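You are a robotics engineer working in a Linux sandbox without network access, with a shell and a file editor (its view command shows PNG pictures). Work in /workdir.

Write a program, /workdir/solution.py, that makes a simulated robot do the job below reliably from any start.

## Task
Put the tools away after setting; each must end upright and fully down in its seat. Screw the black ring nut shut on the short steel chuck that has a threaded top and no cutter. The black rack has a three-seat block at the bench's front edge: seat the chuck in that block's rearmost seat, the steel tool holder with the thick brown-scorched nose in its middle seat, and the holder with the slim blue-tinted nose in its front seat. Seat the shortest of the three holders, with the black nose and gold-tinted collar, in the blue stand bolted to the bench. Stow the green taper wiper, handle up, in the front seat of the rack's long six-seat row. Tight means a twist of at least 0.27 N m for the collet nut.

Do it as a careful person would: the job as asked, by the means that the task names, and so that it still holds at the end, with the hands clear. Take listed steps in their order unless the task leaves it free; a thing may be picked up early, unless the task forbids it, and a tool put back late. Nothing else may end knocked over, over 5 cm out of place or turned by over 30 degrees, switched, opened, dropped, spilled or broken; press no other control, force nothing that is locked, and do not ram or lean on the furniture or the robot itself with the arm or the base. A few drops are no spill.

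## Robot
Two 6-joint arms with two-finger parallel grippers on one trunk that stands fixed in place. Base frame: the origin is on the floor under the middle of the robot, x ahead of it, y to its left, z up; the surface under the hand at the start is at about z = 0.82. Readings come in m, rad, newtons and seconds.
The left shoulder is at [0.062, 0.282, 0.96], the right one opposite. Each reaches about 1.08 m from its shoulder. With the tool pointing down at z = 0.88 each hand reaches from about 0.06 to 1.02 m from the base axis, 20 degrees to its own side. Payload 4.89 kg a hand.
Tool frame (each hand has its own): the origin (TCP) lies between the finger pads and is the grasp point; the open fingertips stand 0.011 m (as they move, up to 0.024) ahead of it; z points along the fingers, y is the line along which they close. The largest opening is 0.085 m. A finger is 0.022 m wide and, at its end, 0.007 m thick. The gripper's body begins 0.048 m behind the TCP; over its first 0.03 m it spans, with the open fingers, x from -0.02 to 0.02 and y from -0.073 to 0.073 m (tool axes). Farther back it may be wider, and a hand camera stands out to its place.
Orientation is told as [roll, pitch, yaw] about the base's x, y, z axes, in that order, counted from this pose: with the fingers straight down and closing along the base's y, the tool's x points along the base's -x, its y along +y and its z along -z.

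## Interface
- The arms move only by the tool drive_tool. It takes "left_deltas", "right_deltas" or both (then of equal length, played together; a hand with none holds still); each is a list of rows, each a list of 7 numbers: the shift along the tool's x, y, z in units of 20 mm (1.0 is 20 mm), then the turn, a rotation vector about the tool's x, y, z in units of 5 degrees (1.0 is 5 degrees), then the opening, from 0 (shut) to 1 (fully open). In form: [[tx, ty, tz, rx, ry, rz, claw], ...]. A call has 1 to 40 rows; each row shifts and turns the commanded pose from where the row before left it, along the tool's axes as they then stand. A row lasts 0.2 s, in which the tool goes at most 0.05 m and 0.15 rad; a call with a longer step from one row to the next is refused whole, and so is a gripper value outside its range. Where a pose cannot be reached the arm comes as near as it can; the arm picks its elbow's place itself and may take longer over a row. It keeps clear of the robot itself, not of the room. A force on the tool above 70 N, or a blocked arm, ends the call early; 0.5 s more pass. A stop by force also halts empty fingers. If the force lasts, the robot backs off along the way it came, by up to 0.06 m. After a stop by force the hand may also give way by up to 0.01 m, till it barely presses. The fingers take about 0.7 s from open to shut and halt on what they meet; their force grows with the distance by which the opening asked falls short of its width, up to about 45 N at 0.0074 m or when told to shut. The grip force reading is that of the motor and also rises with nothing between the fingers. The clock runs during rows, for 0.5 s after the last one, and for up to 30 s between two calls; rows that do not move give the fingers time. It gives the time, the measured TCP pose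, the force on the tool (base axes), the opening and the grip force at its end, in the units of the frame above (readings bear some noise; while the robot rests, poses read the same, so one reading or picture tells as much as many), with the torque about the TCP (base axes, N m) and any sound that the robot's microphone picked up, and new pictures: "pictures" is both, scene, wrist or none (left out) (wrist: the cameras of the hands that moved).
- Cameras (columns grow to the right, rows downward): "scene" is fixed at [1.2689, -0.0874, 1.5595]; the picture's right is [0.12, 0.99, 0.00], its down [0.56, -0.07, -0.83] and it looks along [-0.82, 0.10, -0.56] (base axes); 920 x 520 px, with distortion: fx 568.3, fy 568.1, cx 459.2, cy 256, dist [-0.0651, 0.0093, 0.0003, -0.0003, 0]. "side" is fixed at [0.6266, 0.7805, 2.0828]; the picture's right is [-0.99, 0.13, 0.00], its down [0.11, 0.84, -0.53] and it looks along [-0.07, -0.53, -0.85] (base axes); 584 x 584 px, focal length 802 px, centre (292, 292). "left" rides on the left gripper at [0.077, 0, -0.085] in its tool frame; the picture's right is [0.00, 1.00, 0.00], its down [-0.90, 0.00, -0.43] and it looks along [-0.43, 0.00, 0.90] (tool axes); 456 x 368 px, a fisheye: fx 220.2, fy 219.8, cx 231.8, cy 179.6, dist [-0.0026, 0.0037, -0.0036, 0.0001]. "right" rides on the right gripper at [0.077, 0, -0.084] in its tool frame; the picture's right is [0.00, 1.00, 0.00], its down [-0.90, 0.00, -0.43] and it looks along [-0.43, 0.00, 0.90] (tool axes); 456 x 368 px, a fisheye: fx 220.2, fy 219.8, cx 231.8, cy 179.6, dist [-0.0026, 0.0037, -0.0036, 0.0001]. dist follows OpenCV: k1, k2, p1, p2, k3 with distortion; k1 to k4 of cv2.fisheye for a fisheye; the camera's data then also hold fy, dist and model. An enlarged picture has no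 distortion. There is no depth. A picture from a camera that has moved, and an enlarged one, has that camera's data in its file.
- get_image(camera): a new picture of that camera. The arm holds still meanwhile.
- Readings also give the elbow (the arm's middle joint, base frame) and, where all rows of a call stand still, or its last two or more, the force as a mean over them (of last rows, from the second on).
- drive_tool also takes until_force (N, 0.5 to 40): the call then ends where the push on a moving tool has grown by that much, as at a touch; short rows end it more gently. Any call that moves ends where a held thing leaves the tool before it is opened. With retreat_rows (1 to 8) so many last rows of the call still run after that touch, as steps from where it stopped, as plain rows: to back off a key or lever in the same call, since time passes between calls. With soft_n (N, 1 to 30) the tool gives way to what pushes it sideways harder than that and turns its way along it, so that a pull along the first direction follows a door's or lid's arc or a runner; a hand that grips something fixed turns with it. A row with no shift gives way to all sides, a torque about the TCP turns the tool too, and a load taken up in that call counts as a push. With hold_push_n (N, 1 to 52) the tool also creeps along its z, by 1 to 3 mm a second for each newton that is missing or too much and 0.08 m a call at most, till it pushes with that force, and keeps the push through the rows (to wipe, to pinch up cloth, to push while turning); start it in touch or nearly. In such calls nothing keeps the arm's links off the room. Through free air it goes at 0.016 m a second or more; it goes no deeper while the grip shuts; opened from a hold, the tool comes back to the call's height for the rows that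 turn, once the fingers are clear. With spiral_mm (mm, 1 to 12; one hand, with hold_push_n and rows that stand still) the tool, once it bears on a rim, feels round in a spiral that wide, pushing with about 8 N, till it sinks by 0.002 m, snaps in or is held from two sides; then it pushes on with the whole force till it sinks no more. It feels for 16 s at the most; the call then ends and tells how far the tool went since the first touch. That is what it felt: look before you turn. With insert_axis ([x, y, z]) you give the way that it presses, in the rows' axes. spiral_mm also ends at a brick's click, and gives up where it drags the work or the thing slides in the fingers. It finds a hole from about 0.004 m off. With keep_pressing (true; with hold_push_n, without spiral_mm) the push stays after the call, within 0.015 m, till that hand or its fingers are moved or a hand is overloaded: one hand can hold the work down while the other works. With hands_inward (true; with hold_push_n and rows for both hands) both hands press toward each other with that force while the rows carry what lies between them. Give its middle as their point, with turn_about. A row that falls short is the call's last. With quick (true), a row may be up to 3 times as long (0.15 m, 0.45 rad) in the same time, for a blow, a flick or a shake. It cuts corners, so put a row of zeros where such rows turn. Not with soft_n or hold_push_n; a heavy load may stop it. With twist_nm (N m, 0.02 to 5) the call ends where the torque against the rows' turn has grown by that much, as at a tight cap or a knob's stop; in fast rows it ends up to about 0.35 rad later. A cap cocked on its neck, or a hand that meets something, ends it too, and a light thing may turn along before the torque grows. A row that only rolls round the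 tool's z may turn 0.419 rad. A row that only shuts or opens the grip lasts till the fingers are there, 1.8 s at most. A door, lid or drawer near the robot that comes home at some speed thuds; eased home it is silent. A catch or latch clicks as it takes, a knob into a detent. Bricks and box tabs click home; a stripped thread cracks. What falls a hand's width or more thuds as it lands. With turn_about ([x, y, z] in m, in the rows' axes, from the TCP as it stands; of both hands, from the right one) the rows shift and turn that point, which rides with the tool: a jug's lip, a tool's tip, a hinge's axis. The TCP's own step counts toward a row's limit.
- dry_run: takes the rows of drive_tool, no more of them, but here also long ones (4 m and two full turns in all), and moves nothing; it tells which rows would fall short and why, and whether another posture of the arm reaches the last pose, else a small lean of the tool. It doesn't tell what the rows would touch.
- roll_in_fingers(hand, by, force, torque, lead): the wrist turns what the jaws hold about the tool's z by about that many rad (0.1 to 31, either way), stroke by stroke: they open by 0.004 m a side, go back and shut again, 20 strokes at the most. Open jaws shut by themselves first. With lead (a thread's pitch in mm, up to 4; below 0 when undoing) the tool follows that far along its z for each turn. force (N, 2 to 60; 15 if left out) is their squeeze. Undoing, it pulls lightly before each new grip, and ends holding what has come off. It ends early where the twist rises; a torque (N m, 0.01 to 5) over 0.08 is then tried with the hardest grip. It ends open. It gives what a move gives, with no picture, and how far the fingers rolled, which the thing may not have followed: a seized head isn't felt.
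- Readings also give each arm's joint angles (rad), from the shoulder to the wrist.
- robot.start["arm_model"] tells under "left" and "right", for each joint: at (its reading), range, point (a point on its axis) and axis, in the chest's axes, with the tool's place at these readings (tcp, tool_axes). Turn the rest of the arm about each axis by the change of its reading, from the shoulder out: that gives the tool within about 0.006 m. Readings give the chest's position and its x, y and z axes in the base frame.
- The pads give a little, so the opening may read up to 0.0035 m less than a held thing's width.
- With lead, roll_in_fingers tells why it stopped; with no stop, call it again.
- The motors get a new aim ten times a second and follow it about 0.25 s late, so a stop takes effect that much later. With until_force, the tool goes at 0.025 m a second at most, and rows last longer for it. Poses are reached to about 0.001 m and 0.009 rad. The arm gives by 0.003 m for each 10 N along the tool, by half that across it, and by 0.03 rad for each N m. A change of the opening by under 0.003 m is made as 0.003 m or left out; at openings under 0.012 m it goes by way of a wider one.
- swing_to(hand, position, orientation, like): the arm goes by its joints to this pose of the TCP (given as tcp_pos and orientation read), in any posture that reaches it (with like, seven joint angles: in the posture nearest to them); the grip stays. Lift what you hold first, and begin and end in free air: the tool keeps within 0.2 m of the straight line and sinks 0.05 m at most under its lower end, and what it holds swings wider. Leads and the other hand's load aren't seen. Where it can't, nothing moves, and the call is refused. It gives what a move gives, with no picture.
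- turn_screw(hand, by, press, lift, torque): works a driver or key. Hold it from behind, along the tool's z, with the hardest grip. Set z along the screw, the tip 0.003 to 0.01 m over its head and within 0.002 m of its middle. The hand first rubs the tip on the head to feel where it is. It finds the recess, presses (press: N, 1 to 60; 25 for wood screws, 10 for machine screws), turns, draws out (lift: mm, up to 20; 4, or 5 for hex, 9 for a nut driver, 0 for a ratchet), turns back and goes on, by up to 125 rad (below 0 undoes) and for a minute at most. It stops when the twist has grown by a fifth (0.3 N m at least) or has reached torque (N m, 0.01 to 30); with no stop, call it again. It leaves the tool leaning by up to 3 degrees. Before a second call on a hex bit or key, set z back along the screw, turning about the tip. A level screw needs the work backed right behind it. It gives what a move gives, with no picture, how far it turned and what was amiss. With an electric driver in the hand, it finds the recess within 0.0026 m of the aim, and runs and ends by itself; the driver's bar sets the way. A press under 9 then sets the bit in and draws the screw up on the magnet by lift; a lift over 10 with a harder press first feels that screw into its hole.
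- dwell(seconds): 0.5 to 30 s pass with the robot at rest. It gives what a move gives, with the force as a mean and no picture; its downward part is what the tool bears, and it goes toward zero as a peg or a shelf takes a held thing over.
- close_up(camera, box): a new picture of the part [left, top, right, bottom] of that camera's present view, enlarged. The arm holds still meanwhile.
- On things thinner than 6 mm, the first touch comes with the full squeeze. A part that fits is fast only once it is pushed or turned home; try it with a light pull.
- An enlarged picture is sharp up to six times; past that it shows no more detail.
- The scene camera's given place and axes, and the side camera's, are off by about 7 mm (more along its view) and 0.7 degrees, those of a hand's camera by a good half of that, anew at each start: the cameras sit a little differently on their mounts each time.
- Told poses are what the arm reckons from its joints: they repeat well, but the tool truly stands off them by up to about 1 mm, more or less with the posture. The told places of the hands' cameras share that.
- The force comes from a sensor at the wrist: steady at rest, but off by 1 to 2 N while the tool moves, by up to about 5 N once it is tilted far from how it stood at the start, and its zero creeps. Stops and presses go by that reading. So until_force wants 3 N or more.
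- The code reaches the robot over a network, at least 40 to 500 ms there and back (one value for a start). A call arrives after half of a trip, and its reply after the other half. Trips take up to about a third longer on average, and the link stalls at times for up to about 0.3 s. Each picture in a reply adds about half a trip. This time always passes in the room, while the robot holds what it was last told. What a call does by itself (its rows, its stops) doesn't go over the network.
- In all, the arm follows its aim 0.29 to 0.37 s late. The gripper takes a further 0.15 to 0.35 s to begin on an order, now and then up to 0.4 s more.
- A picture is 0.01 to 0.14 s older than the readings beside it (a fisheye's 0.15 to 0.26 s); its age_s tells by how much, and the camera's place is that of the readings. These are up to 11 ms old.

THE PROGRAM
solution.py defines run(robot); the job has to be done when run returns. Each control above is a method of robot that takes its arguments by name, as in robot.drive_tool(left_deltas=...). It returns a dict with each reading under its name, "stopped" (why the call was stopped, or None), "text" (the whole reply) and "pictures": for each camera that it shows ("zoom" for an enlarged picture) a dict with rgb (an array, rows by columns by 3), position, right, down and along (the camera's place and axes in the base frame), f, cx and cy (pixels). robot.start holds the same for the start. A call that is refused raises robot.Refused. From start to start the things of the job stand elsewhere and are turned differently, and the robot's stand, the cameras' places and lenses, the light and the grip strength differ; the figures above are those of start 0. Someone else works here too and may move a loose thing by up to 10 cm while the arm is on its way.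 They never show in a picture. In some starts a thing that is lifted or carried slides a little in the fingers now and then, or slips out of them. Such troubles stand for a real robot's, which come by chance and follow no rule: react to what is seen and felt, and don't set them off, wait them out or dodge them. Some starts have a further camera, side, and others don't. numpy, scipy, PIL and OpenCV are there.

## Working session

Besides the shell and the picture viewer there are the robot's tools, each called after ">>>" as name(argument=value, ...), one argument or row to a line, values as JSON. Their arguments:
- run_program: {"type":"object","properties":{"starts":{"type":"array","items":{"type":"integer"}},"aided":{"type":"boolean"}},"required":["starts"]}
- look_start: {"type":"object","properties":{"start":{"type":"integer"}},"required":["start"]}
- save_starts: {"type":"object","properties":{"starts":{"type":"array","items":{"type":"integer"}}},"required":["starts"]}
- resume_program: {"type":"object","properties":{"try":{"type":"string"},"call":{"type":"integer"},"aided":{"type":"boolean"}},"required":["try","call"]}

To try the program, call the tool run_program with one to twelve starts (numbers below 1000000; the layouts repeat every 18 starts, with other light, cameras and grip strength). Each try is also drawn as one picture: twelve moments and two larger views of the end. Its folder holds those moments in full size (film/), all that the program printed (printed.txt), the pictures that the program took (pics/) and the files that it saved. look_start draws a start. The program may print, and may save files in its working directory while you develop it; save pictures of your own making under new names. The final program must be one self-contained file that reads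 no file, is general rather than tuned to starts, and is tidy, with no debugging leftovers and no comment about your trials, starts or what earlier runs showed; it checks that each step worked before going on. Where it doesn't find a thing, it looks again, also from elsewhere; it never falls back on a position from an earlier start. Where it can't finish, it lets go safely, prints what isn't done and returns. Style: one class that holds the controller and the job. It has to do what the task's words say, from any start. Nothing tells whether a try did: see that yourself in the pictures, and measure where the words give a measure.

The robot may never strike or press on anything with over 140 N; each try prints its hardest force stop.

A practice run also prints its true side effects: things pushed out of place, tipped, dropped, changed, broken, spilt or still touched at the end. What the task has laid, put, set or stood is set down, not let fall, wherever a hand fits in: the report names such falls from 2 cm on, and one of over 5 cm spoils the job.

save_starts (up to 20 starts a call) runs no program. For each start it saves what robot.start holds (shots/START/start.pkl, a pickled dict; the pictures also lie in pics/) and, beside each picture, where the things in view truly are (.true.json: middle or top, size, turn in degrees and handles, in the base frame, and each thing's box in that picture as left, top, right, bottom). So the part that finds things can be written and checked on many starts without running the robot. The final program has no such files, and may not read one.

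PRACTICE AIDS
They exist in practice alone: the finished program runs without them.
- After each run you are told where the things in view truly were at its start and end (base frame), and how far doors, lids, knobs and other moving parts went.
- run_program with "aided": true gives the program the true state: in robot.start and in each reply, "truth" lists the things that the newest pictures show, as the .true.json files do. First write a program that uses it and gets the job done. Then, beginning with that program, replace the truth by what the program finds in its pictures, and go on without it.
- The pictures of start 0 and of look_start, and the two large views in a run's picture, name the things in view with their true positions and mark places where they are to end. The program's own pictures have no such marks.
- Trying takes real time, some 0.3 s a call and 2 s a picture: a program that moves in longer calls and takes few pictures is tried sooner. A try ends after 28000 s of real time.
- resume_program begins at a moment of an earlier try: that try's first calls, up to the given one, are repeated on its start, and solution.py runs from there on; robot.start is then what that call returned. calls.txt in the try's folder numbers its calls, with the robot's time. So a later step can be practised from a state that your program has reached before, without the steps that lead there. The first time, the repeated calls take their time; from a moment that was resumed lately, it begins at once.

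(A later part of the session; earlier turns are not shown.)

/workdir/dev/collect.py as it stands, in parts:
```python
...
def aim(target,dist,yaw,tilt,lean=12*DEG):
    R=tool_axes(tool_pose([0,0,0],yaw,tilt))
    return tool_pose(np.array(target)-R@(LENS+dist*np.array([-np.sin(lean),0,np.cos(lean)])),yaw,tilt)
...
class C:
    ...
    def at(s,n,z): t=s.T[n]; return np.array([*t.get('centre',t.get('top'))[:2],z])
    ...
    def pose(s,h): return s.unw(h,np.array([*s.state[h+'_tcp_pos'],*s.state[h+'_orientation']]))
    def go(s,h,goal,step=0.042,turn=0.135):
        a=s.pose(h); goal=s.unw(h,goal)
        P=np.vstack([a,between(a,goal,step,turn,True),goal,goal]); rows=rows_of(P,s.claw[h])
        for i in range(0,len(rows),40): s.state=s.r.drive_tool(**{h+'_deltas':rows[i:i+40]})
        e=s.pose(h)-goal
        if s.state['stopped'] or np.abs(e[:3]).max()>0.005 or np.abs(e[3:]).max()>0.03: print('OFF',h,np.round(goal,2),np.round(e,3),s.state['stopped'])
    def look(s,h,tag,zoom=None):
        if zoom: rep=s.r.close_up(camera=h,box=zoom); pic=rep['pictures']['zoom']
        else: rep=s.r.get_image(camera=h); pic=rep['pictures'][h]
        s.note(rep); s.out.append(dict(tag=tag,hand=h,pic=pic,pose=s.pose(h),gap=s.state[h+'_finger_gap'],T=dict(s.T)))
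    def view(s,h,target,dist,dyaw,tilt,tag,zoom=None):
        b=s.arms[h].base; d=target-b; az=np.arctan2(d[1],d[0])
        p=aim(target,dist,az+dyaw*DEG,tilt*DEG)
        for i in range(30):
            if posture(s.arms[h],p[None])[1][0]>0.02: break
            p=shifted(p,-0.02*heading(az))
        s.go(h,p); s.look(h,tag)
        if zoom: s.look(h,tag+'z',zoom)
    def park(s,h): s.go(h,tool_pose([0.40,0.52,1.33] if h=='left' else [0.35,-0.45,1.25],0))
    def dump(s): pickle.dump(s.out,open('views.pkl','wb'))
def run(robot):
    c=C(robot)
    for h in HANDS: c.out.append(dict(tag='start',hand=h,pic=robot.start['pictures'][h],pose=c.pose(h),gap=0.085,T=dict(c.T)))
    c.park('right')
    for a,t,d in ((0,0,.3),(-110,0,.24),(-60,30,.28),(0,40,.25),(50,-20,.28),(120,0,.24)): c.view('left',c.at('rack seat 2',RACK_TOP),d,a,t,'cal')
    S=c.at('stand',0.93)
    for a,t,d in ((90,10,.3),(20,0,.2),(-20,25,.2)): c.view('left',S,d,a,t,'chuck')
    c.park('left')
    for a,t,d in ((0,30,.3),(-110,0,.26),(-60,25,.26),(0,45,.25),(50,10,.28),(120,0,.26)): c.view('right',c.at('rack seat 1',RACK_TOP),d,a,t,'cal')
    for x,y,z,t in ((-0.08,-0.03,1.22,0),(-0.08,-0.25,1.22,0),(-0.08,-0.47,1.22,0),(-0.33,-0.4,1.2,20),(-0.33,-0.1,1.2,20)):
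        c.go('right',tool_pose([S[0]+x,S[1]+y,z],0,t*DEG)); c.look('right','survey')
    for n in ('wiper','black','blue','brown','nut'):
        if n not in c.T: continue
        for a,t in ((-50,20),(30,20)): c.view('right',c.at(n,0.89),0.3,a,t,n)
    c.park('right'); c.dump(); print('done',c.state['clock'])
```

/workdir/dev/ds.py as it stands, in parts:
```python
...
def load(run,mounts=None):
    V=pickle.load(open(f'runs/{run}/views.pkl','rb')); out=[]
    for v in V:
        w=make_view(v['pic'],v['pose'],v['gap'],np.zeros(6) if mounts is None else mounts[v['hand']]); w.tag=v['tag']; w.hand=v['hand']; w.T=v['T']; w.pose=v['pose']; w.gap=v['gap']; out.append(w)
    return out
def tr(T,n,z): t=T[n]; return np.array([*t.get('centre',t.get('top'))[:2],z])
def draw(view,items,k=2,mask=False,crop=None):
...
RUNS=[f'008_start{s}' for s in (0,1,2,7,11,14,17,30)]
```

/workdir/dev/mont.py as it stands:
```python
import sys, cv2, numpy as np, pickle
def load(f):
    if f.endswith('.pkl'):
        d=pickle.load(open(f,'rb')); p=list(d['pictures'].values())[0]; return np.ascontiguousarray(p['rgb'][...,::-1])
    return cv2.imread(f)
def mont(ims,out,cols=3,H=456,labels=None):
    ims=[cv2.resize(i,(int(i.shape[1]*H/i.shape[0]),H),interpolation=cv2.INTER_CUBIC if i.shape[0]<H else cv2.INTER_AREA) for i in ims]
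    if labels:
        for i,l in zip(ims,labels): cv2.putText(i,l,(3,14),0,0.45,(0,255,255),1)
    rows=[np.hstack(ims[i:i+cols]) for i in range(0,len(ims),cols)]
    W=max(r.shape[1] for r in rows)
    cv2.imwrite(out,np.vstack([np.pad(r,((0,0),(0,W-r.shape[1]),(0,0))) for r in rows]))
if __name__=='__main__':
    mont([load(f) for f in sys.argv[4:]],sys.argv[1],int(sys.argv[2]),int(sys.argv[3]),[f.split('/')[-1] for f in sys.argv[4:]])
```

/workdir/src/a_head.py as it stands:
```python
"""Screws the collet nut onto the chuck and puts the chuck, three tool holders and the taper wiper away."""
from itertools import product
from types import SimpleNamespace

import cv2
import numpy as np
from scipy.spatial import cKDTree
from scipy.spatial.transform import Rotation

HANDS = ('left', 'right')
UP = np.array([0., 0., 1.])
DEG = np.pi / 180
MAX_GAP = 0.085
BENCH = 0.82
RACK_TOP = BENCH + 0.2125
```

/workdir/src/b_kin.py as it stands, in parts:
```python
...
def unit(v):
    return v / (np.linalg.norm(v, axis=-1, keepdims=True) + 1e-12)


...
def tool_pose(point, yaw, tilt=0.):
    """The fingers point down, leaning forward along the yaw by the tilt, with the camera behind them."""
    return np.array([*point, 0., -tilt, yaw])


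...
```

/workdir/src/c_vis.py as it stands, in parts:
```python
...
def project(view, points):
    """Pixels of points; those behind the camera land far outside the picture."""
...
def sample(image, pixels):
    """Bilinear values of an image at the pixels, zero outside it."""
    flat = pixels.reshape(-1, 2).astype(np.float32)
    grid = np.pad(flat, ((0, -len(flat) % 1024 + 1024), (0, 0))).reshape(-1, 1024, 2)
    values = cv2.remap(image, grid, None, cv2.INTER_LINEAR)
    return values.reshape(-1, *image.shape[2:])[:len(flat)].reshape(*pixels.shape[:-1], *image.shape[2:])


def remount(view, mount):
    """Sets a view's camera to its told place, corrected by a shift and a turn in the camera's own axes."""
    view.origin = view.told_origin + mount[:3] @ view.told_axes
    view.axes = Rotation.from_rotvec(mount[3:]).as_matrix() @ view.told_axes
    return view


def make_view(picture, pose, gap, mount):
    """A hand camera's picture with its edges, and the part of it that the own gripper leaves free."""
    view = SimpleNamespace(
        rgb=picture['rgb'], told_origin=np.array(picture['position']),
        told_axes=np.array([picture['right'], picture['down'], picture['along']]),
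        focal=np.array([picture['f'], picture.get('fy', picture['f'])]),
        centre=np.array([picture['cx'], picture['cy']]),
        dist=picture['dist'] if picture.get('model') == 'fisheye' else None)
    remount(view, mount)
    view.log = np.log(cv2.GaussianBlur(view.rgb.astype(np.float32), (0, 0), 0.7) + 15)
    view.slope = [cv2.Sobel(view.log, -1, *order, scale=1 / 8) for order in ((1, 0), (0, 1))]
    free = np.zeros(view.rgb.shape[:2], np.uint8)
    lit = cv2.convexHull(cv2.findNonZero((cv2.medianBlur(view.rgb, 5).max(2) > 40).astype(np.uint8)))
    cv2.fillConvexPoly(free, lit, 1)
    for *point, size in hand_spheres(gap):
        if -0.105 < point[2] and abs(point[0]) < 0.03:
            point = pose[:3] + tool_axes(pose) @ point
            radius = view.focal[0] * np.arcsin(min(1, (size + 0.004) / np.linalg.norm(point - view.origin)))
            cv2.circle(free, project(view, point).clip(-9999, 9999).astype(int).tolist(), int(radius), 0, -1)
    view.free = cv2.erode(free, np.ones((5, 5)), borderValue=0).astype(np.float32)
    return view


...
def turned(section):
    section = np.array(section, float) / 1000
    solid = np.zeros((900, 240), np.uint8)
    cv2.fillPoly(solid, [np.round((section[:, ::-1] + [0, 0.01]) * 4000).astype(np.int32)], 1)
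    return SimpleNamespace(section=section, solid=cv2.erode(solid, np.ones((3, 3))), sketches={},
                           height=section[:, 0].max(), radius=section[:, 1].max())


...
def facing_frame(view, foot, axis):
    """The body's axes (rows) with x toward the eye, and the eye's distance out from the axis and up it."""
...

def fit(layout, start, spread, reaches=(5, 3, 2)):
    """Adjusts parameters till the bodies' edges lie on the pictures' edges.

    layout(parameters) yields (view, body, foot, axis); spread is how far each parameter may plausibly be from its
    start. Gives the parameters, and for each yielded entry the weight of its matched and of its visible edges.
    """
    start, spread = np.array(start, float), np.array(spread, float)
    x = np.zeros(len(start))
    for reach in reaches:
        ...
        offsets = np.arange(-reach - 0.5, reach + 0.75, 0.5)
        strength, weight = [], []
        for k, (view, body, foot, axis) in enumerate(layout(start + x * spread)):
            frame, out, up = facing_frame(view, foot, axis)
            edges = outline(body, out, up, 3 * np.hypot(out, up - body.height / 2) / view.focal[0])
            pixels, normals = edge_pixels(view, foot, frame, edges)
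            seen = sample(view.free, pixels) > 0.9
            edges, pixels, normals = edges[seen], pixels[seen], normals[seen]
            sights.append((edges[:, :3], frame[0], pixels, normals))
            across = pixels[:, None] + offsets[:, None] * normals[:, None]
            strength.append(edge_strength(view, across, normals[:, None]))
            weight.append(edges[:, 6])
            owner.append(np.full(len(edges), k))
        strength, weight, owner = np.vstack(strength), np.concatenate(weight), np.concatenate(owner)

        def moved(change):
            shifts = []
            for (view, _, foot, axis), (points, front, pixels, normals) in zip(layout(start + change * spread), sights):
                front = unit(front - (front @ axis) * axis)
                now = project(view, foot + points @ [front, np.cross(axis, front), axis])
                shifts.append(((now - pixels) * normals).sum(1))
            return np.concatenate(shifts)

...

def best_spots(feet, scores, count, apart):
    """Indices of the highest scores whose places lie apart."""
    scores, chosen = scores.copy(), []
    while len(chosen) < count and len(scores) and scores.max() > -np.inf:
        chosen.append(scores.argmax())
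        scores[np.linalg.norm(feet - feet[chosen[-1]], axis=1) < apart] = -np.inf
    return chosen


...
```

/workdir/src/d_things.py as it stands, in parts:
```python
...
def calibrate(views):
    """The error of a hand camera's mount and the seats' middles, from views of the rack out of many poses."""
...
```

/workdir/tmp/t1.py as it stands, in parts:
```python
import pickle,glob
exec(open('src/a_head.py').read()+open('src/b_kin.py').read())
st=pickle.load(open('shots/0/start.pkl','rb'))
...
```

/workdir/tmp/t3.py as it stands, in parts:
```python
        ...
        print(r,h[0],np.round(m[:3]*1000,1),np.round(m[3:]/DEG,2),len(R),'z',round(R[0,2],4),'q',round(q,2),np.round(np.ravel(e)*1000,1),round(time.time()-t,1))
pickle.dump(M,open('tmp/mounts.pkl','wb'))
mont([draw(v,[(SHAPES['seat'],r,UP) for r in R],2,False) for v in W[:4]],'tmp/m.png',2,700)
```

```bash
cd /workdir; cat > dev/shapefit.py <<'E'
# variant of fit in which the body's section is part of the parameters
src=open('src/c_vis.py').read()
f=src[src.index('def fit('):src.index('def best_spots')]
f=f.replace('def fit(','def fit_shape(')
f=f.replace("sights.append((edges[:, :3], frame[0], pixels, normals))","sights.append((bary(body,edges[:, :3]), frame[0], pixels, normals))")
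f=f.replace("for (view, _, foot, axis), (points, front, pixels, normals) in","for (view, b, foot, axis), (B, front, pixels, normals) in")
f=f.replace("                front = unit(front","                hr=B[0]@b.section; points=B[1]*hr[:,1:]+hr[:,:1]*UP\n                front = unit(front")
exec(f)
def bary(body,P):
    q=np.c_[P[:,2],np.hypot(P[:,0],P[:,1])]; S=body.section; run=np.roll(S,-1,0)-S
    t=(((q[:,None]-S)*run).sum(2)/((run**2).sum(1)+1e-15)).clip(0,1)
    d=np.linalg.norm(S+t[...,None]*run-q[:,None],axis=2); i=d.argmin(1); n=np.arange(len(P))
    B=np.zeros((len(P),len(S))); B[n,i]=1-t[n,i]; B[n,(i+1)%len(S)]+=t[n,i]
    return B, unit(P*[1,1,0])
E
cat > tmp/t4.py <<'E'
exec(open('dev/ds.py').read()); exec(open('dev/shapefit.py').read())
np.set_printoptions(suppress=True,linewidth=200)
for r in RUNS:
    V=load(r)
    for h in HANDS:
        views=[v for v in V if v.tag=='cal' and v.hand==h]
        rings=np.array([tr(V[-1].T,f'rack seat {n}',RACK_TOP) for n in (1,2,3,7)])
        def layout(x):
            for v in views: remount(v,x[:6])
            t,ro,ri,c=x[-4:]
            b=turned([(-t,ri-c),(-t,ro),(0,ro),(0,ri)])
            return [(v,b,np.r_[x[7+2*i:9+2*i],x[6]],UP) for v in views for i in range(4)]
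        x,m,w=fit_shape(layout,np.r_[np.zeros(6),RACK_TOP,rings[:,:2].ravel(),3,38.5,27.5,2],np.r_[[.004]*3,[.01]*3,.004,[.003]*8,2,2,2,1],(10,6,4,2,2))
        print(r,h[0],np.round(x[:3]*1000,1),np.round(x[3:6]/DEG,2),'z',round(x[6],4),'q',round(m.sum()/w.sum(),2),np.round((x[7:15]-rings[:,:2].ravel())*1000,1),np.round(x[-4:],2))
L=layout(x)
mont([draw(l[0],[l[1:]],6,crop=True) for l in L[:16:2]],'tmp/m.png',4,450)
E
python tmp/t4.py
```

```text
008_start0 l [1.9 0.2 0.2] [-0.23 -0.07 -0.15] z 1.0387 q 0.79 [ 0.6  0.4  1.1  0.4  0.9 -0.2  0.5  0.5] [ 0.9  39.75 25.   -0.03]
008_start0 r [-0.5  0.7 -0.4] [ 0.29  0.09 -0.09] z 1.0388 q 0.83 [-0.  -0.8  0.4 -1.2 -0.1 -2.2  0.4 -1.9] [ 0.71 39.25 25.03  0.17]
008_start1 l [-2.8  0.7  2.6] [-0.3   0.27 -0.19] z 1.0386 q 0.86 [-0.1  1.2  0.   1.  -0.3  0.2  0.1  0.7] [ 0.73 39.11 25.11  0.01]
008_start1 r [2.6 2.5 0.1] [ 0.4  -0.5  -0.13] z 1.039 q 0.83 [ 1.6  0.4  1.6  0.   0.8 -0.6  1.8 -0.9] [ 0.8  39.09 25.05  0.08]
008_start2 l [ 1.5 -2.3  1.2] [0.35 0.12 0.27] z 1.0386 q 0.79 [ 1.1  0.6  1.4  0.5  1.3 -0.2  1.2  0.5] [ 0.69 39.56 24.57  0.1 ]
008_start2 r [ 3.3 -4.2 -1.5] [ 0.19 -0.07 -0.53] z 1.0381 q 0.81 [-0.5 -0.9 -0.2 -1.4 -0.7 -2.3 -0.5 -2.1] [ 0.49 39.63 24.7   0.49]
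008_start7 l [ 4.1 -3.6 -2.3] [0.48 0.08 0.37] z 1.0396 q 0.83 [1.5 1.9 1.3 2.  0.5 1.6 1.  1. ] [ 0.63 39.09 25.04  0.1 ]
008_start7 r [-0.8 -2.1  9.7] [ 0.44  0.2  -0.33] z 1.0388 q 0.72 [ -0.5   0.3   0.3   0.1   0.5  -0.6   5.2 -13.1] [ 0.28 39.   25.43  0.42]
008_start11 l [-4.5  1.  -5.3] [ 0.34  0.2  -0.12] z 1.0389 q 0.87 [-0.2  1.1 -0.1  0.9 -0.5  0.1 -0.1  0.6] [ 0.69 38.99 25.16  0.03]
008_start11 r [ 1.4 -1.5 -0.4] [ 0.03  0.03 -0.02] z 1.0389 q 0.8 [ 0.8 -0.6  1.3 -0.8  0.8 -1.6  1.  -1.3] [ 0.87 39.54 24.99  0.12]
008_start14 l [ 3.3 -4.1 -1. ] [ 0.13 -0.64 -0.4 ] z 1.0388 q 0.87 [0.8 0.8 1.1 1.  1.  0.7 0.3 0.8] [ 0.72 39.02 25.28 -0.01]
008_start14 r [-1.2  7.3 -2.7] [ 0.19 -0.13 -0.12] z 1.0392 q 0.83 [ 1.1 -0.8  2.4 -1.2  3.  -2.   1.8 -0.3] [ 0.84 39.43 25.29  0.02]
008_start17 l [-4. -4.  4.] [ 0.03 -0.03 -0.35] z 1.0386 q 0.84 [-1.   2.2 -0.6  1.7 -0.7  0.6 -0.2  2. ] [ 0.79 39.25 25.19  0.03]
008_start17 r [-0.5 -0.5  4.3] [ 0.11 -0.04  0.15] z 1.0386 q 0.82 [ 0.9  0.1  0.7 -0.3 -0.5 -1.   1.1 -1.4] [ 0.73 38.9  24.98  0.13]
008_start30 l [ 2.6 -2.  -4.6] [ 0.03 -0.06 -0.11] z 1.0386 q 0.81 [ 0.1  1.1  0.1  0.9 -0.6  0.3  0.2  0.5] [ 0.91 39.38 24.89 -0.03]
008_start30 r [ 1.  -0.3  5.7] [ 0.2  0.  -0.3] z 1.0397 q 0.83 [ 1.6  0.6  1.8  0.2  1.4 -0.5  1.9 -0.3] [ 0.76 39.1  25.1   0.14]
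```

View /workdir/tmp/m.png

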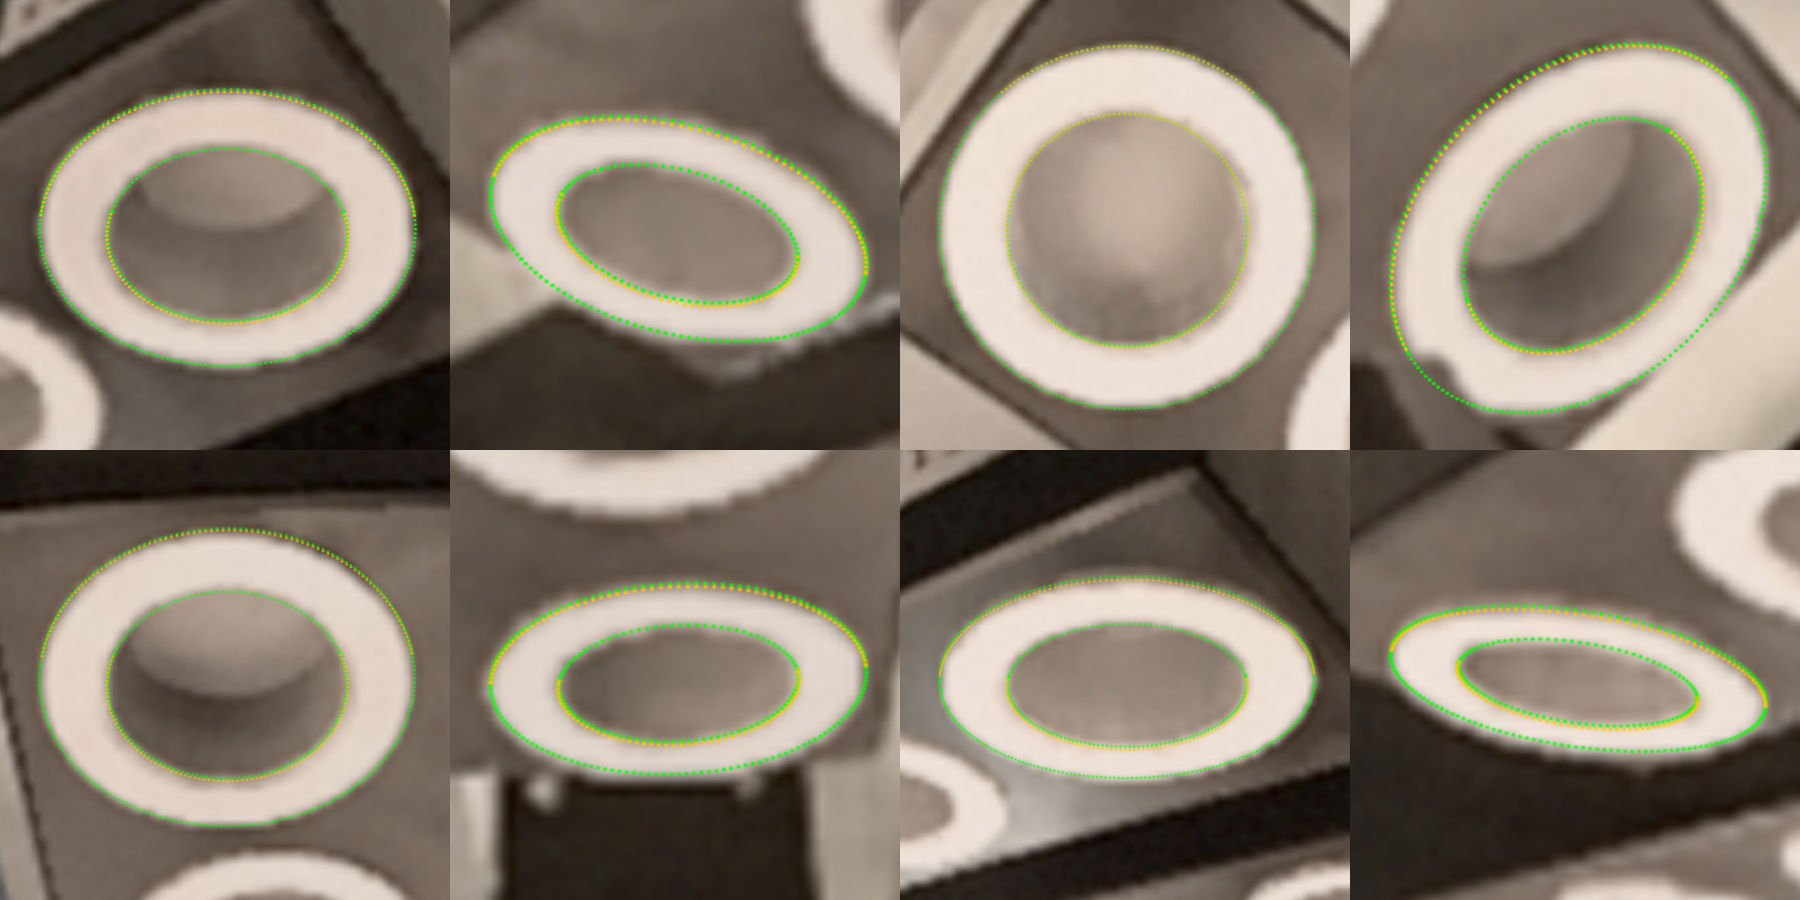

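```bash
cd /workdir; python - <<'E'
s=open('src/c_vis.py').read()
old=s[s.index("    view.log = np.log"):s.index("    free = np.zeros(view.rgb")]
new='''    image = cv2.GaussianBlur(view.rgb.astype(np.float32), (0, 0), 0.7)
    level = cv2.GaussianBlur(image.mean(2), (0, 0), 6)[..., None] + 15
    view.log = np.log(image + 15)
    view.slope = [cv2.Sobel(image, -1, *order, scale=1 / 8) / level for order in ((1, 0), (0, 1))]
'''
s=s.replace(old,new); open('src/c_vis.py','w').write(s)
s=open('src/a_head.py').read().replace("0.2125","0.2185"); open('src/a_head.py','w').write(s)
E
python tmp/t4.py
```

```text
008_start0 l [1.7 0.5 0.1] [-0.27 -0.12 -0.09] z 1.0388 q 0.85 [ 0.5  0.2  1.1  0.3  1.  -0.   0.3  0.5] [ 0.73 39.18 25.34 -0.01]
008_start0 r [-0.5  0.9 -0.5] [ 0.27  0.06 -0.07] z 1.0389 q 0.87 [ 0.  -0.8  0.5 -1.1 -0.  -2.   0.4 -1.7] [ 0.62 38.72 25.34  0.05]
008_start1 l [-2.9  0.9  2.6] [-0.33  0.25 -0.19] z 1.0387 q 0.89 [-0.1  1.1  0.1  0.9 -0.3  0.2  0.1  0.6] [ 0.67 38.72 25.28 -0.  ]
008_start1 r [ 2.6  2.7 -0.2] [ 0.41 -0.53 -0.11] z 1.0393 q 0.87 [ 1.6  0.4  1.6  0.1  0.9 -0.5  1.7 -0.8] [ 0.54 38.58 25.41  0.1 ]
008_start2 l [ 1.4 -2.2  1.2] [0.33 0.09 0.29] z 1.0387 q 0.82 [ 1.1  0.6  1.4  0.5  1.2 -0.1  1.2  0.4] [ 0.72 39.25 24.64  0.02]
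008_start2 r [ 3.4 -4.1 -1.6] [ 0.17 -0.07 -0.52] z 1.0381 q 0.86 [-0.4 -0.9 -0.1 -1.3 -0.6 -2.1 -0.3 -1.8] [ 0.31 38.97 25.29  0.48]
008_start7 l [ 4.1 -3.4 -2.1] [0.44 0.08 0.39] z 1.0396 q 0.86 [1.6 1.8 1.4 2.  0.5 1.7 1.  0.9] [ 0.51 38.65 25.27  0.11]
008_start7 r [-0.9 -2.  10.2] [ 0.4   0.14 -0.25] z 1.039 q 0.87 [-0.6  0.2  0.   0.1 -0.1 -0.4 -0.6  0.1] [ 0.24 38.58 25.64  0.31]
008_start11 l [-4.7  1.1 -5.4] [ 0.34  0.17 -0.12] z 1.0389 q 0.89 [-0.3  1.  -0.1  0.8 -0.4  0.1 -0.1  0.6] [ 0.61 38.68 25.3   0.01]
008_start11 r [ 1.4 -1.4 -0.6] [0.04 0.01 0.  ] z 1.0392 q 0.85 [ 0.8 -0.7  1.3 -0.8  0.8 -1.5  0.9 -1.3] [ 0.6  38.93 25.41  0.15]
008_start14 l [ 3.2 -4.  -1.2] [ 0.11 -0.66 -0.39] z 1.0389 q 0.89 [0.8 0.7 1.2 1.  1.1 0.7 0.2 0.9] [ 0.64 38.72 25.49  0.01]
008_start14 r [-1.3  7.4 -2.7] [ 0.18 -0.17 -0.07] z 1.0394 q 0.86 [ 1.2 -0.8  2.4 -1.1  2.9 -1.8  1.7 -0.2] [ 0.64 38.96 25.65  0.05]
008_start17 l [-4.1 -3.9  4. ] [ 0.   -0.05 -0.37] z 1.0387 q 0.87 [-0.9  2.1 -0.5  1.7 -0.7  0.6 -0.1  2. ] [ 0.68 38.83 25.39  0.01]
008_start17 r [-0.7 -0.4  4.4] [ 0.1 -0.1  0.2] z 1.0387 q 0.86 [ 0.9  0.   0.6 -0.2 -0.6 -0.8  1.  -1.5] [ 0.51 38.39 25.28  0.11]
008_start30 l [ 2.5 -1.7 -4.8] [-0.02 -0.1  -0.05] z 1.0387 q 0.85 [ 0.   1.   0.1  0.9 -0.5  0.4 -0.   0.4] [ 0.71 38.92 25.2   0.02]
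008_start30 r [ 1.  -0.1  5.8] [ 0.19 -0.02 -0.28] z 1.0399 q 0.86 [ 1.7  0.5  1.8  0.2  1.3 -0.4  1.9 -0.4] [ 0.55 38.62 25.38  0.14]
```

```bash
cd /workdir; python - <<'E'
s=open('dev/collect.py').read()
s=s[:s.index('def run(robot)')]
open('dev/collect_base.py','w').write(s)
open('dev/collect2.py','w').write('''
def run(robot):
    c=C(robot); c.park('left')
    for a,t,d in ((0,30,.3),(-110,0,.26),(-60,25,.26),(0,45,.25),(50,10,.28),(120,0,.26)): c.view('right',c.at('rack seat 1',RACK_TOP),d,a,t,'cal')
    c.go('right',tool_pose([0.5,-0.1,1.22],0)); c.look('right','survey')
    for n,z,half,views in (('chuck',.885,60,((-30,45),(-5,20),(-50,10))),('wiper',.875,62,((-25,48),(-60,40),(0,15))),('black',.9,80,((-35,50),(-60,40),(0,20))),('blue',.915,90,((-25,50),(-50,40),(0,20))),('brown',.91,90,((0,50),(-50,45),(40,30))),('nut',.83,36,((-10,20),(40,35),(-40,0)))):
        for a,t in views:
            p=c.pose('right'); c.go('right',np.r_[p[:2],max(p[2],1.12),p[3:]])
            b=c.arms['right'].base; d=c.at(n,z)-b; az=np.arctan2(d[1],d[0]); g=aim(c.at(n,z),0.26,az+a*DEG,t*DEG)
            c.go('right',np.r_[g[:2],max(g[2],1.12),g[3:]])
            c.view('right',c.at(n,z),0.26,a,t,n,[232-half,128-half,232+half,128+half])
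    p=c.pose('right'); c.go('right',np.r_[p[:2],max(p[2],1.12),p[3:]])
    c.park('right'); c.dump(); print('done',c.state['clock'])
''')
E
cat src/a_head.py src/b_kin.py dev/collect_base.py dev/collect2.py > solution.py
```

```text
(no output)
```

>>> run_program(
  starts=[0,13],
  aided=true,
)

```text
start 0: the program ran to its end; ended at 192 s after 108 calls; force stops 0; side effects: none; picture: runs/009_start0/film.png
truly, at the start (base frame, m): collet chuck middle [0.72, 0.12, 0.882], turned -90.0 degrees; taper wiper middle [0.467, 0.138, 0.873], turned 21.0 degrees; rack seat 7 top [0.47, 0.455, 1.008], turned -90.0 degrees; rack seat 3 top [0.654, 0.317, 1.008], turned -90.0 degrees; tool holder middle [0.523, -0.378, 0.907], turned 161.0 degrees; rack seat 2 top [0.549, 0.311, 1.008], turned -90.0 degrees; tool holder middle [0.513, -0.161, 0.912], turned 80.0 degrees; rack seat 1 top [0.462, 0.303, 1.008], turned -90.0 degrees; tool holder middle [0.546, 0.008, 0.897], turned 134.0 degrees; assembly stand top [0.72, 0.12, 0.832], turned -90.0 degrees
truly, at the end (base frame, m): collet chuck middle [0.72, 0.12, 0.882], turned -90.0 degrees; taper wiper middle [0.467, 0.138, 0.873], turned 21.0 degrees; rack seat 7 top [0.47, 0.455, 1.008], turned -90.0 degrees; rack seat 3 top [0.654, 0.317, 1.008], turned -90.0 degrees; tool holder middle [0.523, -0.378, 0.907], turned 161.0 degrees; rack seat 2 top [0.549, 0.311, 1.008], turned -90.0 degrees; tool holder middle [0.513, -0.161, 0.912], turned 80.0 degrees; rack seat 1 top [0.462, 0.303, 1.008], turned -90.0 degrees; tool holder middle [0.546, 0.008, 0.897], turned 134.0 degrees; assembly stand top [0.72, 0.12, 0.832], turned -90.0 degrees
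OFF right [ 0.03 -0.42  1.04  0.   -0.87 -6.19] [ 0.136  0.013  0.03  -0.011  0.004  2.242] None
done 191.9

start 13: the program ran to its end; ended at 190 s after 108 calls; force stops 0; side effects: none; picture: runs/009_start13/film.png
truly, at the start (base frame, m): collet chuck middle [0.72, 0.12, 0.882], turned -90.0 degrees; taper wiper middle [0.435, 0.091, 0.873], turned 160.0 degrees; rack seat 7 top [0.47, 0.455, 1.008], turned -90.0 degrees; rack seat 3 top [0.654, 0.317, 1.008], turned -90.0 degrees; tool holder middle [0.532, -0.368, 0.907], turned 164.0 degrees; rack seat 2 top [0.549, 0.311, 1.008], turned -90.0 degrees; tool holder middle [0.519, -0.125, 0.912], turned -124.0 degrees; rack seat 1 top [0.462, 0.303, 1.008], turned -90.0 degrees; tool holder middle [0.561, 0.0, 0.897], turned 139.0 degrees; assembly stand top [0.72, 0.12, 0.832], turned -90.0 degrees; tube cap middle [0.7, -0.22, 0.906], turned -90.0 degrees; collet nut middle [0.62, -0.1, 0.831], turned -90.0 degrees; end mill tube middle [0.7, -0.22, 0.866], turned -90.0 degrees; 12 mm end mill middle [0.72, -0.099, 0.869], turned -50.0 degrees
truly, at the end (base frame, m): collet chuck middle [0.72, 0.12, 0.882], turned -90.0 degrees; taper wiper middle [0.435, 0.091, 0.873], turned 160.0 degrees; rack seat 7 top [0.47, 0.455, 1.008], turned -90.0 degrees; rack seat 3 top [0.654, 0.317, 1.008], turned -90.0 degrees; tool holder middle [0.532, -0.368, 0.907], turned 164.0 degrees; rack seat 2 top [0.549, 0.311, 1.008], turned -90.0 degrees; tool holder middle [0.519, -0.125, 0.912], turned -124.0 degrees; rack seat 1 top [0.462, 0.303, 1.008], turned -90.0 degrees; tool holder middle [0.561, 0.0, 0.897], turned 139.0 degrees; assembly stand top [0.72, 0.12, 0.832], turned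 -90.0 degrees
OFF right [ 0.04 -0.42  1.04  0.   -0.87 -6.17] [1.300e-01 1.400e-02 2.900e-02 5.000e-03 2.000e-03 2.161e+00] None
done 189.6
```

```bash
cd /workdir; sed -i "s/'seat': .*/'seat': [(-0.6, 25.35), (-0.6, 38.75), (0, 38.75), (0, 25.35)],/" src/d_things.py; cat > tmp/t5.py <<'E'
exec(open('dev/ds.py').read())
np.set_printoptions(suppress=True,linewidth=200)
M=pickle.load(open('tmp/mounts.pkl','rb'))
for r in RUNS+['009_start0','009_start13']:
    V=load(r); M[r]={}
    for h in HANDS:
        W=[v for v in V if v.tag=='cal' and v.hand==h]
        if not W: continue
        m,R,q=calibrate(W); M[r][h]=m
        e=[]
        for n in (1,2,3,7):
            p=tr(V[-1].T,f'rack seat {n}',RACK_TOP); d=R-p; e.append(d[np.linalg.norm(d,axis=1).argmin()][:2])
        print(r,h[0],np.round(m[:3]*1000,1),np.round(m[3:]/DEG,2),len(R),'z',round(R[0,2],4),'q',round(q,2),np.round(np.ravel(e)*1000,1))
pickle.dump(M,open('tmp/mounts.pkl','wb'))
r='009_start0'; V=load(r,M[r]); out=[]
for n in ('brown','blue','black','chuck','wiper'):
    v=[v for v in V if v.tag==n+'z'][1 if n=='brown' else 0]; P=tr(V[-1].T,n,0.833 if n=='chuck' else 0.82); k=4
    fr,_,_=facing_frame(v,P,UP)
    yy,zz=np.meshgrid(np.arange(-45*k,45*k)/k/1000,np.arange(200*k,-15*k,-1)/k/1000)
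    im=sample(v.rgb,project(v,P+yy[...,None]*fr[1]+zz[...,None]*UP)); im=(255*(im/255)**0.6).astype('u1')
    for z in range(0,200,10):
        cv2.line(im,(0,(200-z)*k),(20,(200-z)*k),(255,255,0),1); cv2.putText(im,str(z),(22,(200-z)*k+4),0,0.4,(255,255,0))
    for y in range(-40,41,10): cv2.line(im,((45+y)*k,0),((45+y)*k,15),(255,255,0),1)
    out.append(im); print(n,np.degrees(np.arctan2(v.origin[2]-0.88,np.linalg.norm((v.origin-P)[:2]))))
cv2.imwrite('tmp/m.png',np.hstack(out)[...,::-1])
E
python tmp/t5.py
```

```text
008_start0 l [ 2.  -0.1  2.3] [-0.26 -0.04 -0.14] 7 z 1.0387 q 0.83 [ 1.3  0.4  1.1  0.3  0.1 -0.2  1.3 -0.8]
008_start0 r [-0.4  1.  -0.5] [ 0.25  0.1  -0.1 ] 6 z 1.0388 q 0.88 [ 0.1 -0.8  0.6 -1.2  0.1 -2.2  0.6 -1.6]
008_start1 l [-3.1  1.1  2.3] [-0.35  0.18 -0.11] 7 z 1.0388 q 0.89 [-0.2  1.   0.1  1.  -0.3  0.4 -0.2  0.6]
008_start1 r [ 3.   2.9 -1. ] [ 0.41 -0.43 -0.14] 7 z 1.0393 q 0.88 [ 1.6  0.4  1.9 -0.   1.5 -0.7  2.  -0.3]
008_start2 l [ 1.6 -2.2  2.3] [0.3  0.11 0.33] 7 z 1.0387 q 0.7 [ 1.5  0.6  1.4  0.5  0.5 -0.   1.5 -0.3]
008_start2 r [ 3.2 -4.  -1.4] [ 0.17 -0.08 -0.53] 5 z 1.0383 q 0.86 [-0.6 -1.1 -0.4 -1.5 -0.9 -2.3 -0.4 -2.3]
008_start7 l [ 4.  -2.6 -3.1] [0.32 0.04 0.45] 7 z 1.0398 q 0.85 [1.3 1.7 1.4 2.  0.8 1.8 0.6 1.4]
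008_start7 r [-0.7 -2.   9.7] [ 0.4   0.19 -0.26] 5 z 1.0391 q 0.87 [-0.5  0.3  0.3  0.2  0.4 -0.3 -0.4  0.5]
008_start11 l [-4.6  1.4 -5.7] [ 0.29  0.18 -0.07] 7 z 1.039 q 0.89 [-0.4  1.  -0.1  0.8 -0.3  0.2 -0.3  0.8]
008_start11 r [ 1.3 -1.3  0. ] [-0.01 -0.    0.01] 6 z 1.0392 q 0.85 [ 0.8 -0.8  1.  -0.9  0.1 -1.7  0.8 -1.7]
008_start14 l [ 3.3 -4.1 -1. ] [ 0.12 -0.66 -0.34] 7 z 1.0389 q 0.89 [0.8 0.7 1.2 0.9 1.1 0.8 0.1 0.7]
008_start14 r [-1.1  7.2 -1.2] [ 0.14 -0.11 -0.11] 7 z 1.0393 q 0.87 [ 1.1 -0.9  1.9 -1.4  1.8 -2.2  1.8 -1.3]
008_start17 l [-4.4 -3.4  4.4] [-0.1  -0.12 -0.32] 7 z 1.0389 q 0.87 [-0.8  2.1 -0.6  1.7 -0.9  0.8 -0.2  1.6]
008_start17 r [-0.  -0.2  2.6] [0.13 0.08 0.08] 6 z 1.0385 q 0.86 [ 1.1  0.2  1.5 -0.3  1.1 -1.2  1.7 -0.2]
008_start30 l [ 2.4 -1.8 -4.2] [-0.01 -0.12  0.03] 7 z 1.0387 q 0.84 [ 0.2  0.9  0.1  0.9 -0.8  0.5 -0.1 -0.1]
008_start30 r [1.3 0.1 4.9] [ 0.18  0.07 -0.3 ] 7 z 1.0398 q 0.88 [ 1.7  0.5  2.1  0.2  2.  -0.6  2.   0.1]
009_start0 r [-0.6  1.7 -1.1] [ 0.19  0.03 -0.03] 5 z 1.0392 q 0.87 [ 0.  -0.8  0.7 -1.   0.1 -1.9  0.2 -1.5]
009_start13 r [2.1 3.8 2.7] [ 0.64  0.28 -0.27] 6 z 1.0388 q 0.86 [ 0.2 -0.3  0.4 -0.7 -0.5 -1.7  0.7 -1.2]
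brown 38.56790777697891
blue 34.635093816000136
black 32.05373394724785
chuck 34.20099112917878
wiper 29.314706747380185
```

View /workdir/tmp/m.png

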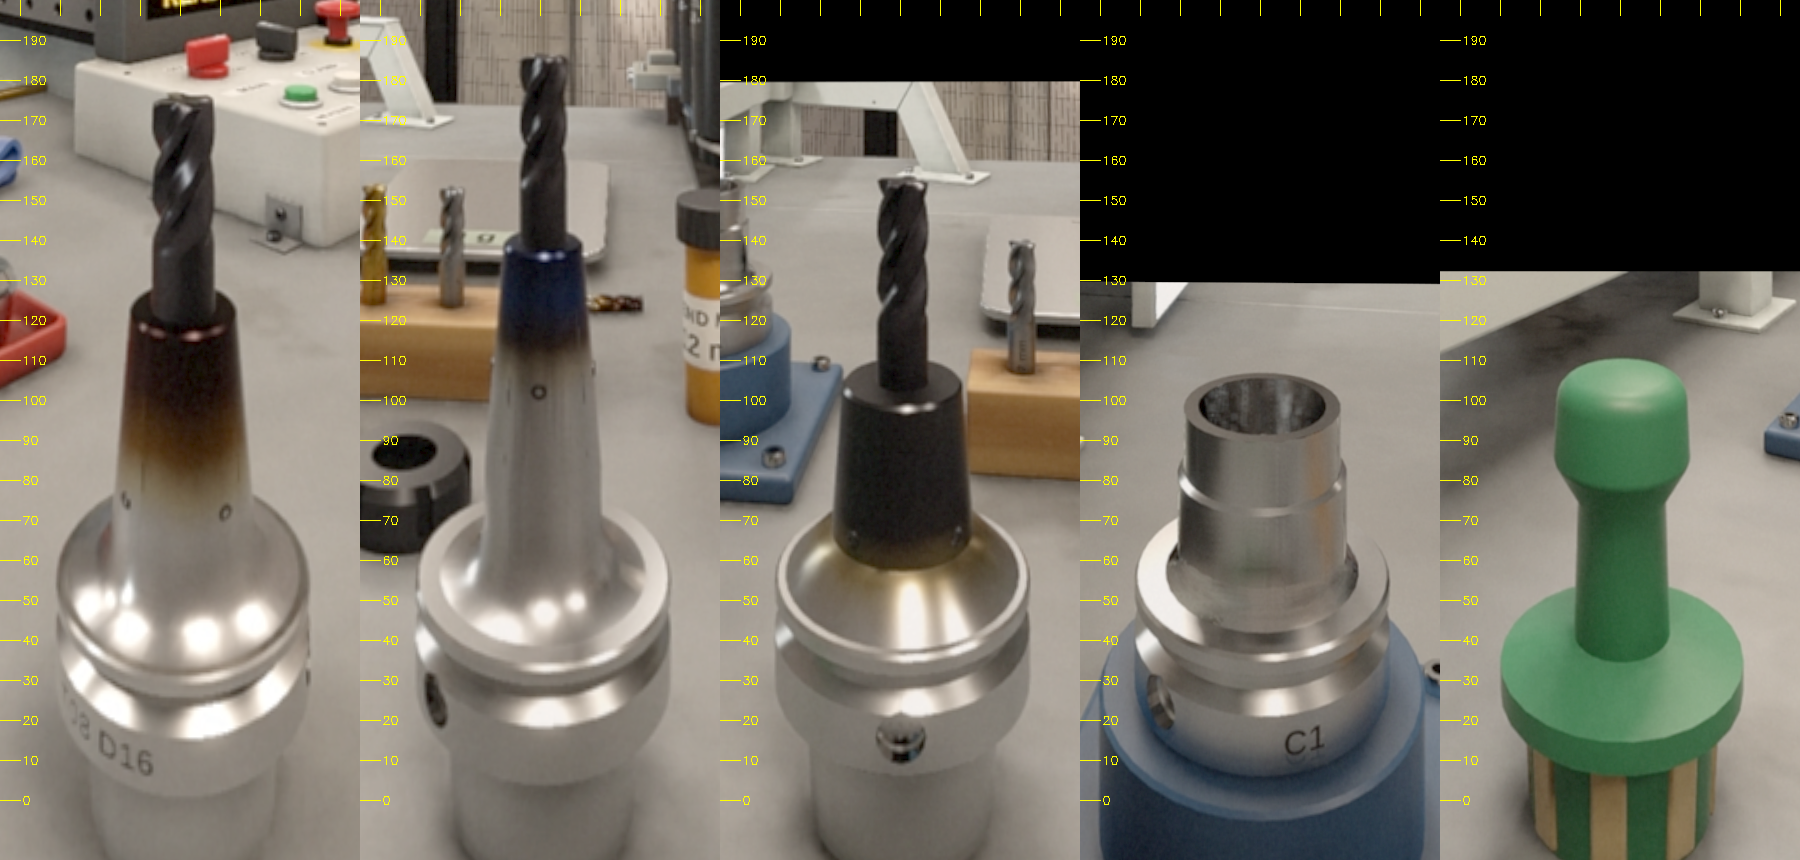

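```bash
cd /workdir; cat > tmp/t6.py <<'E'
exec(open('dev/ds.py').read()); exec(open('dev/shapefit.py').read())
np.set_printoptions(suppress=True,linewidth=200)
M=pickle.load(open('tmp/mounts.pkl','rb'))
D=[load(r,M[r]) for r in ('009_start0','009_start13')]
FL=[(0,0),(0,22.5),(32,24),(32,31.5),(46.5,31.5),(49,27.5),(51,27.5),(53.5,31.5),(57.5,31.5)]
S={'brown':FL+[(58,29),(66,18),(122,13.5),(123,8),(174,8),(174,0)],
'blue':FL+[(58,26),(67,15.8),(137,10),(138,6),(185,6),(185,0)],
'black':FL+[(58,29.5),(68,17.3),(103,15),(104,6),(154,6),(154,0)],
'chuck':FL+[(58,24),(60,21),(81,21),(82,19.6),(98,19.6),(98,16),(60,11),(60,0)],
'wiper':[(0,0),(0,22),(30,24),(30,30),(36,30),(41,11.8),(80,10.7),(86,16.7),(101,16.4),(105,14),(107,8),(107,0)],
'nut':[(0,20),(0,25),(17,25),(22,21.5),(22,12.5),(18,12.5),(18,20)]}
ims=[]
for n,sec in S.items():
    sec=np.array(sec,float); W=[[v for v in V if v.tag==n+'z' and np.linalg.norm(v.origin-tr(V[-1].T,n,0.88))<0.31] for V in D]
    P=[tr(V[-1].T,n,0.833 if n=='chuck' else 0.82) for V in D]
    def layout(x):
        b=turned(x[6:].reshape(-1,2))
        return [(v,b,P[i]+x[3*i:3*i+3],UP) for i in (0,1) for v in W[i]]
    sp=np.where(sec[:,1:]>0,[[1.,.7]],1e-4); sp[sec[:,0]==0,0]=1e-4
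    x0=np.r_[np.zeros(6),sec.ravel()]
    x,m,w=fit_shape(layout,x0,np.r_[[.003,.003,.0005]*2,sp.ravel()*1e-3],(14,8,5))
    x,m,w=fit_shape(layout,x,np.r_[[.003,.003,.0003]*2,sp.ravel()],(8,5,4,3))
    print(n,np.round(x[:6]*1000,1),np.round(m/w,2)); print([tuple(map(float,p)) for p in np.round(x[6:].reshape(-1,2),1)])
    L=layout(x); ims+=[draw(l[0],[l[1:]],2,crop=True) for l in L[:2]]
mont(ims,'tmp/m.png',4,470)
E
python tmp/t6.py
```

```text
brown [-0.4 -0.6  0.6 -0.3 -0.4  0.3] [0.62 0.62 0.55 0.56]
[(-0.0, -0.0), (-0.0, 23.1), (32.0, 23.7), (33.5, 31.4), (46.2, 31.6), (50.5, 26.8), (51.2, 27.3), (55.6, 30.0), (57.6, 30.9), (58.7, 30.7), (65.7, 17.7), (121.5, 13.3), (122.2, 7.5), (173.9, 7.6), (174.0, -0.0)]
blue [-0.7 -0.7  1.1 -0.3 -0.5  0.7] [0.58 0.58 0.58 0.52 0.51 0.53]
[(0.0, 0.0), (0.0, 23.3), (32.1, 23.4), (32.7, 31.1), (45.7, 31.4), (50.3, 27.0), (51.0, 27.6), (53.4, 30.5), (58.4, 30.7), (58.1, 25.2), (65.1, 15.6), (138.0, 9.8), (138.2, 5.5), (184.8, 5.5), (185.0, 0.0)]
black [-0.6 -0.7  1.4 -0.2 -0.2  0.9] [0.61 0.57 0.61 0.58 0.51 0.57]
[(0.0, 0.0), (0.0, 21.8), (31.9, 24.7), (32.5, 31.3), (45.3, 31.5), (48.4, 27.4), (51.0, 27.5), (52.2, 29.6), (57.8, 30.7), (58.2, 29.6), (67.1, 17.0), (102.8, 14.9), (103.7, 6.1), (153.4, 6.0), (154.0, 0.0)]
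chuck [-0.2 -0.4  1.1  0.4 -0.1  0.2] [0.53 0.58 0.56 0.48 0.5  0.46]
[(0.0, 0.0), (0.0, 23.3), (32.2, 24.3), (32.6, 31.4), (45.4, 31.5), (48.0, 27.5), (51.2, 27.6), (52.1, 29.2), (58.1, 30.7), (57.8, 23.8), (60.5, 20.9), (81.8, 21.0), (82.9, 19.3), (98.0, 19.5), (98.0, 15.8), (60.7, 12.2), (60.0, 0.0)]
wiper [-0.8 -0.7  1.4 -0.5 -0.2  1. ] [0.62 0.71 0.56 0.68 0.65 0.64]
[(-0.0, -0.0), (-0.0, 22.0), (29.7, 25.1), (29.5, 29.6), (36.9, 29.8), (41.8, 11.7), (81.6, 10.6), (85.2, 16.7), (101.1, 16.0), (104.3, 14.2), (106.8, 8.0), (107.0, -0.0)]
nut [-0.3 -0.4  0.8  0.1 -0.3  0.5] [0.58 0.32 0.13 0.47 0.18 0.53]
[(0.0, 20.1), (0.0, 24.3), (18.5, 24.8), (22.2, 21.9), (22.4, 12.3), (17.5, 14.0), (18.5, 20.3)]
```

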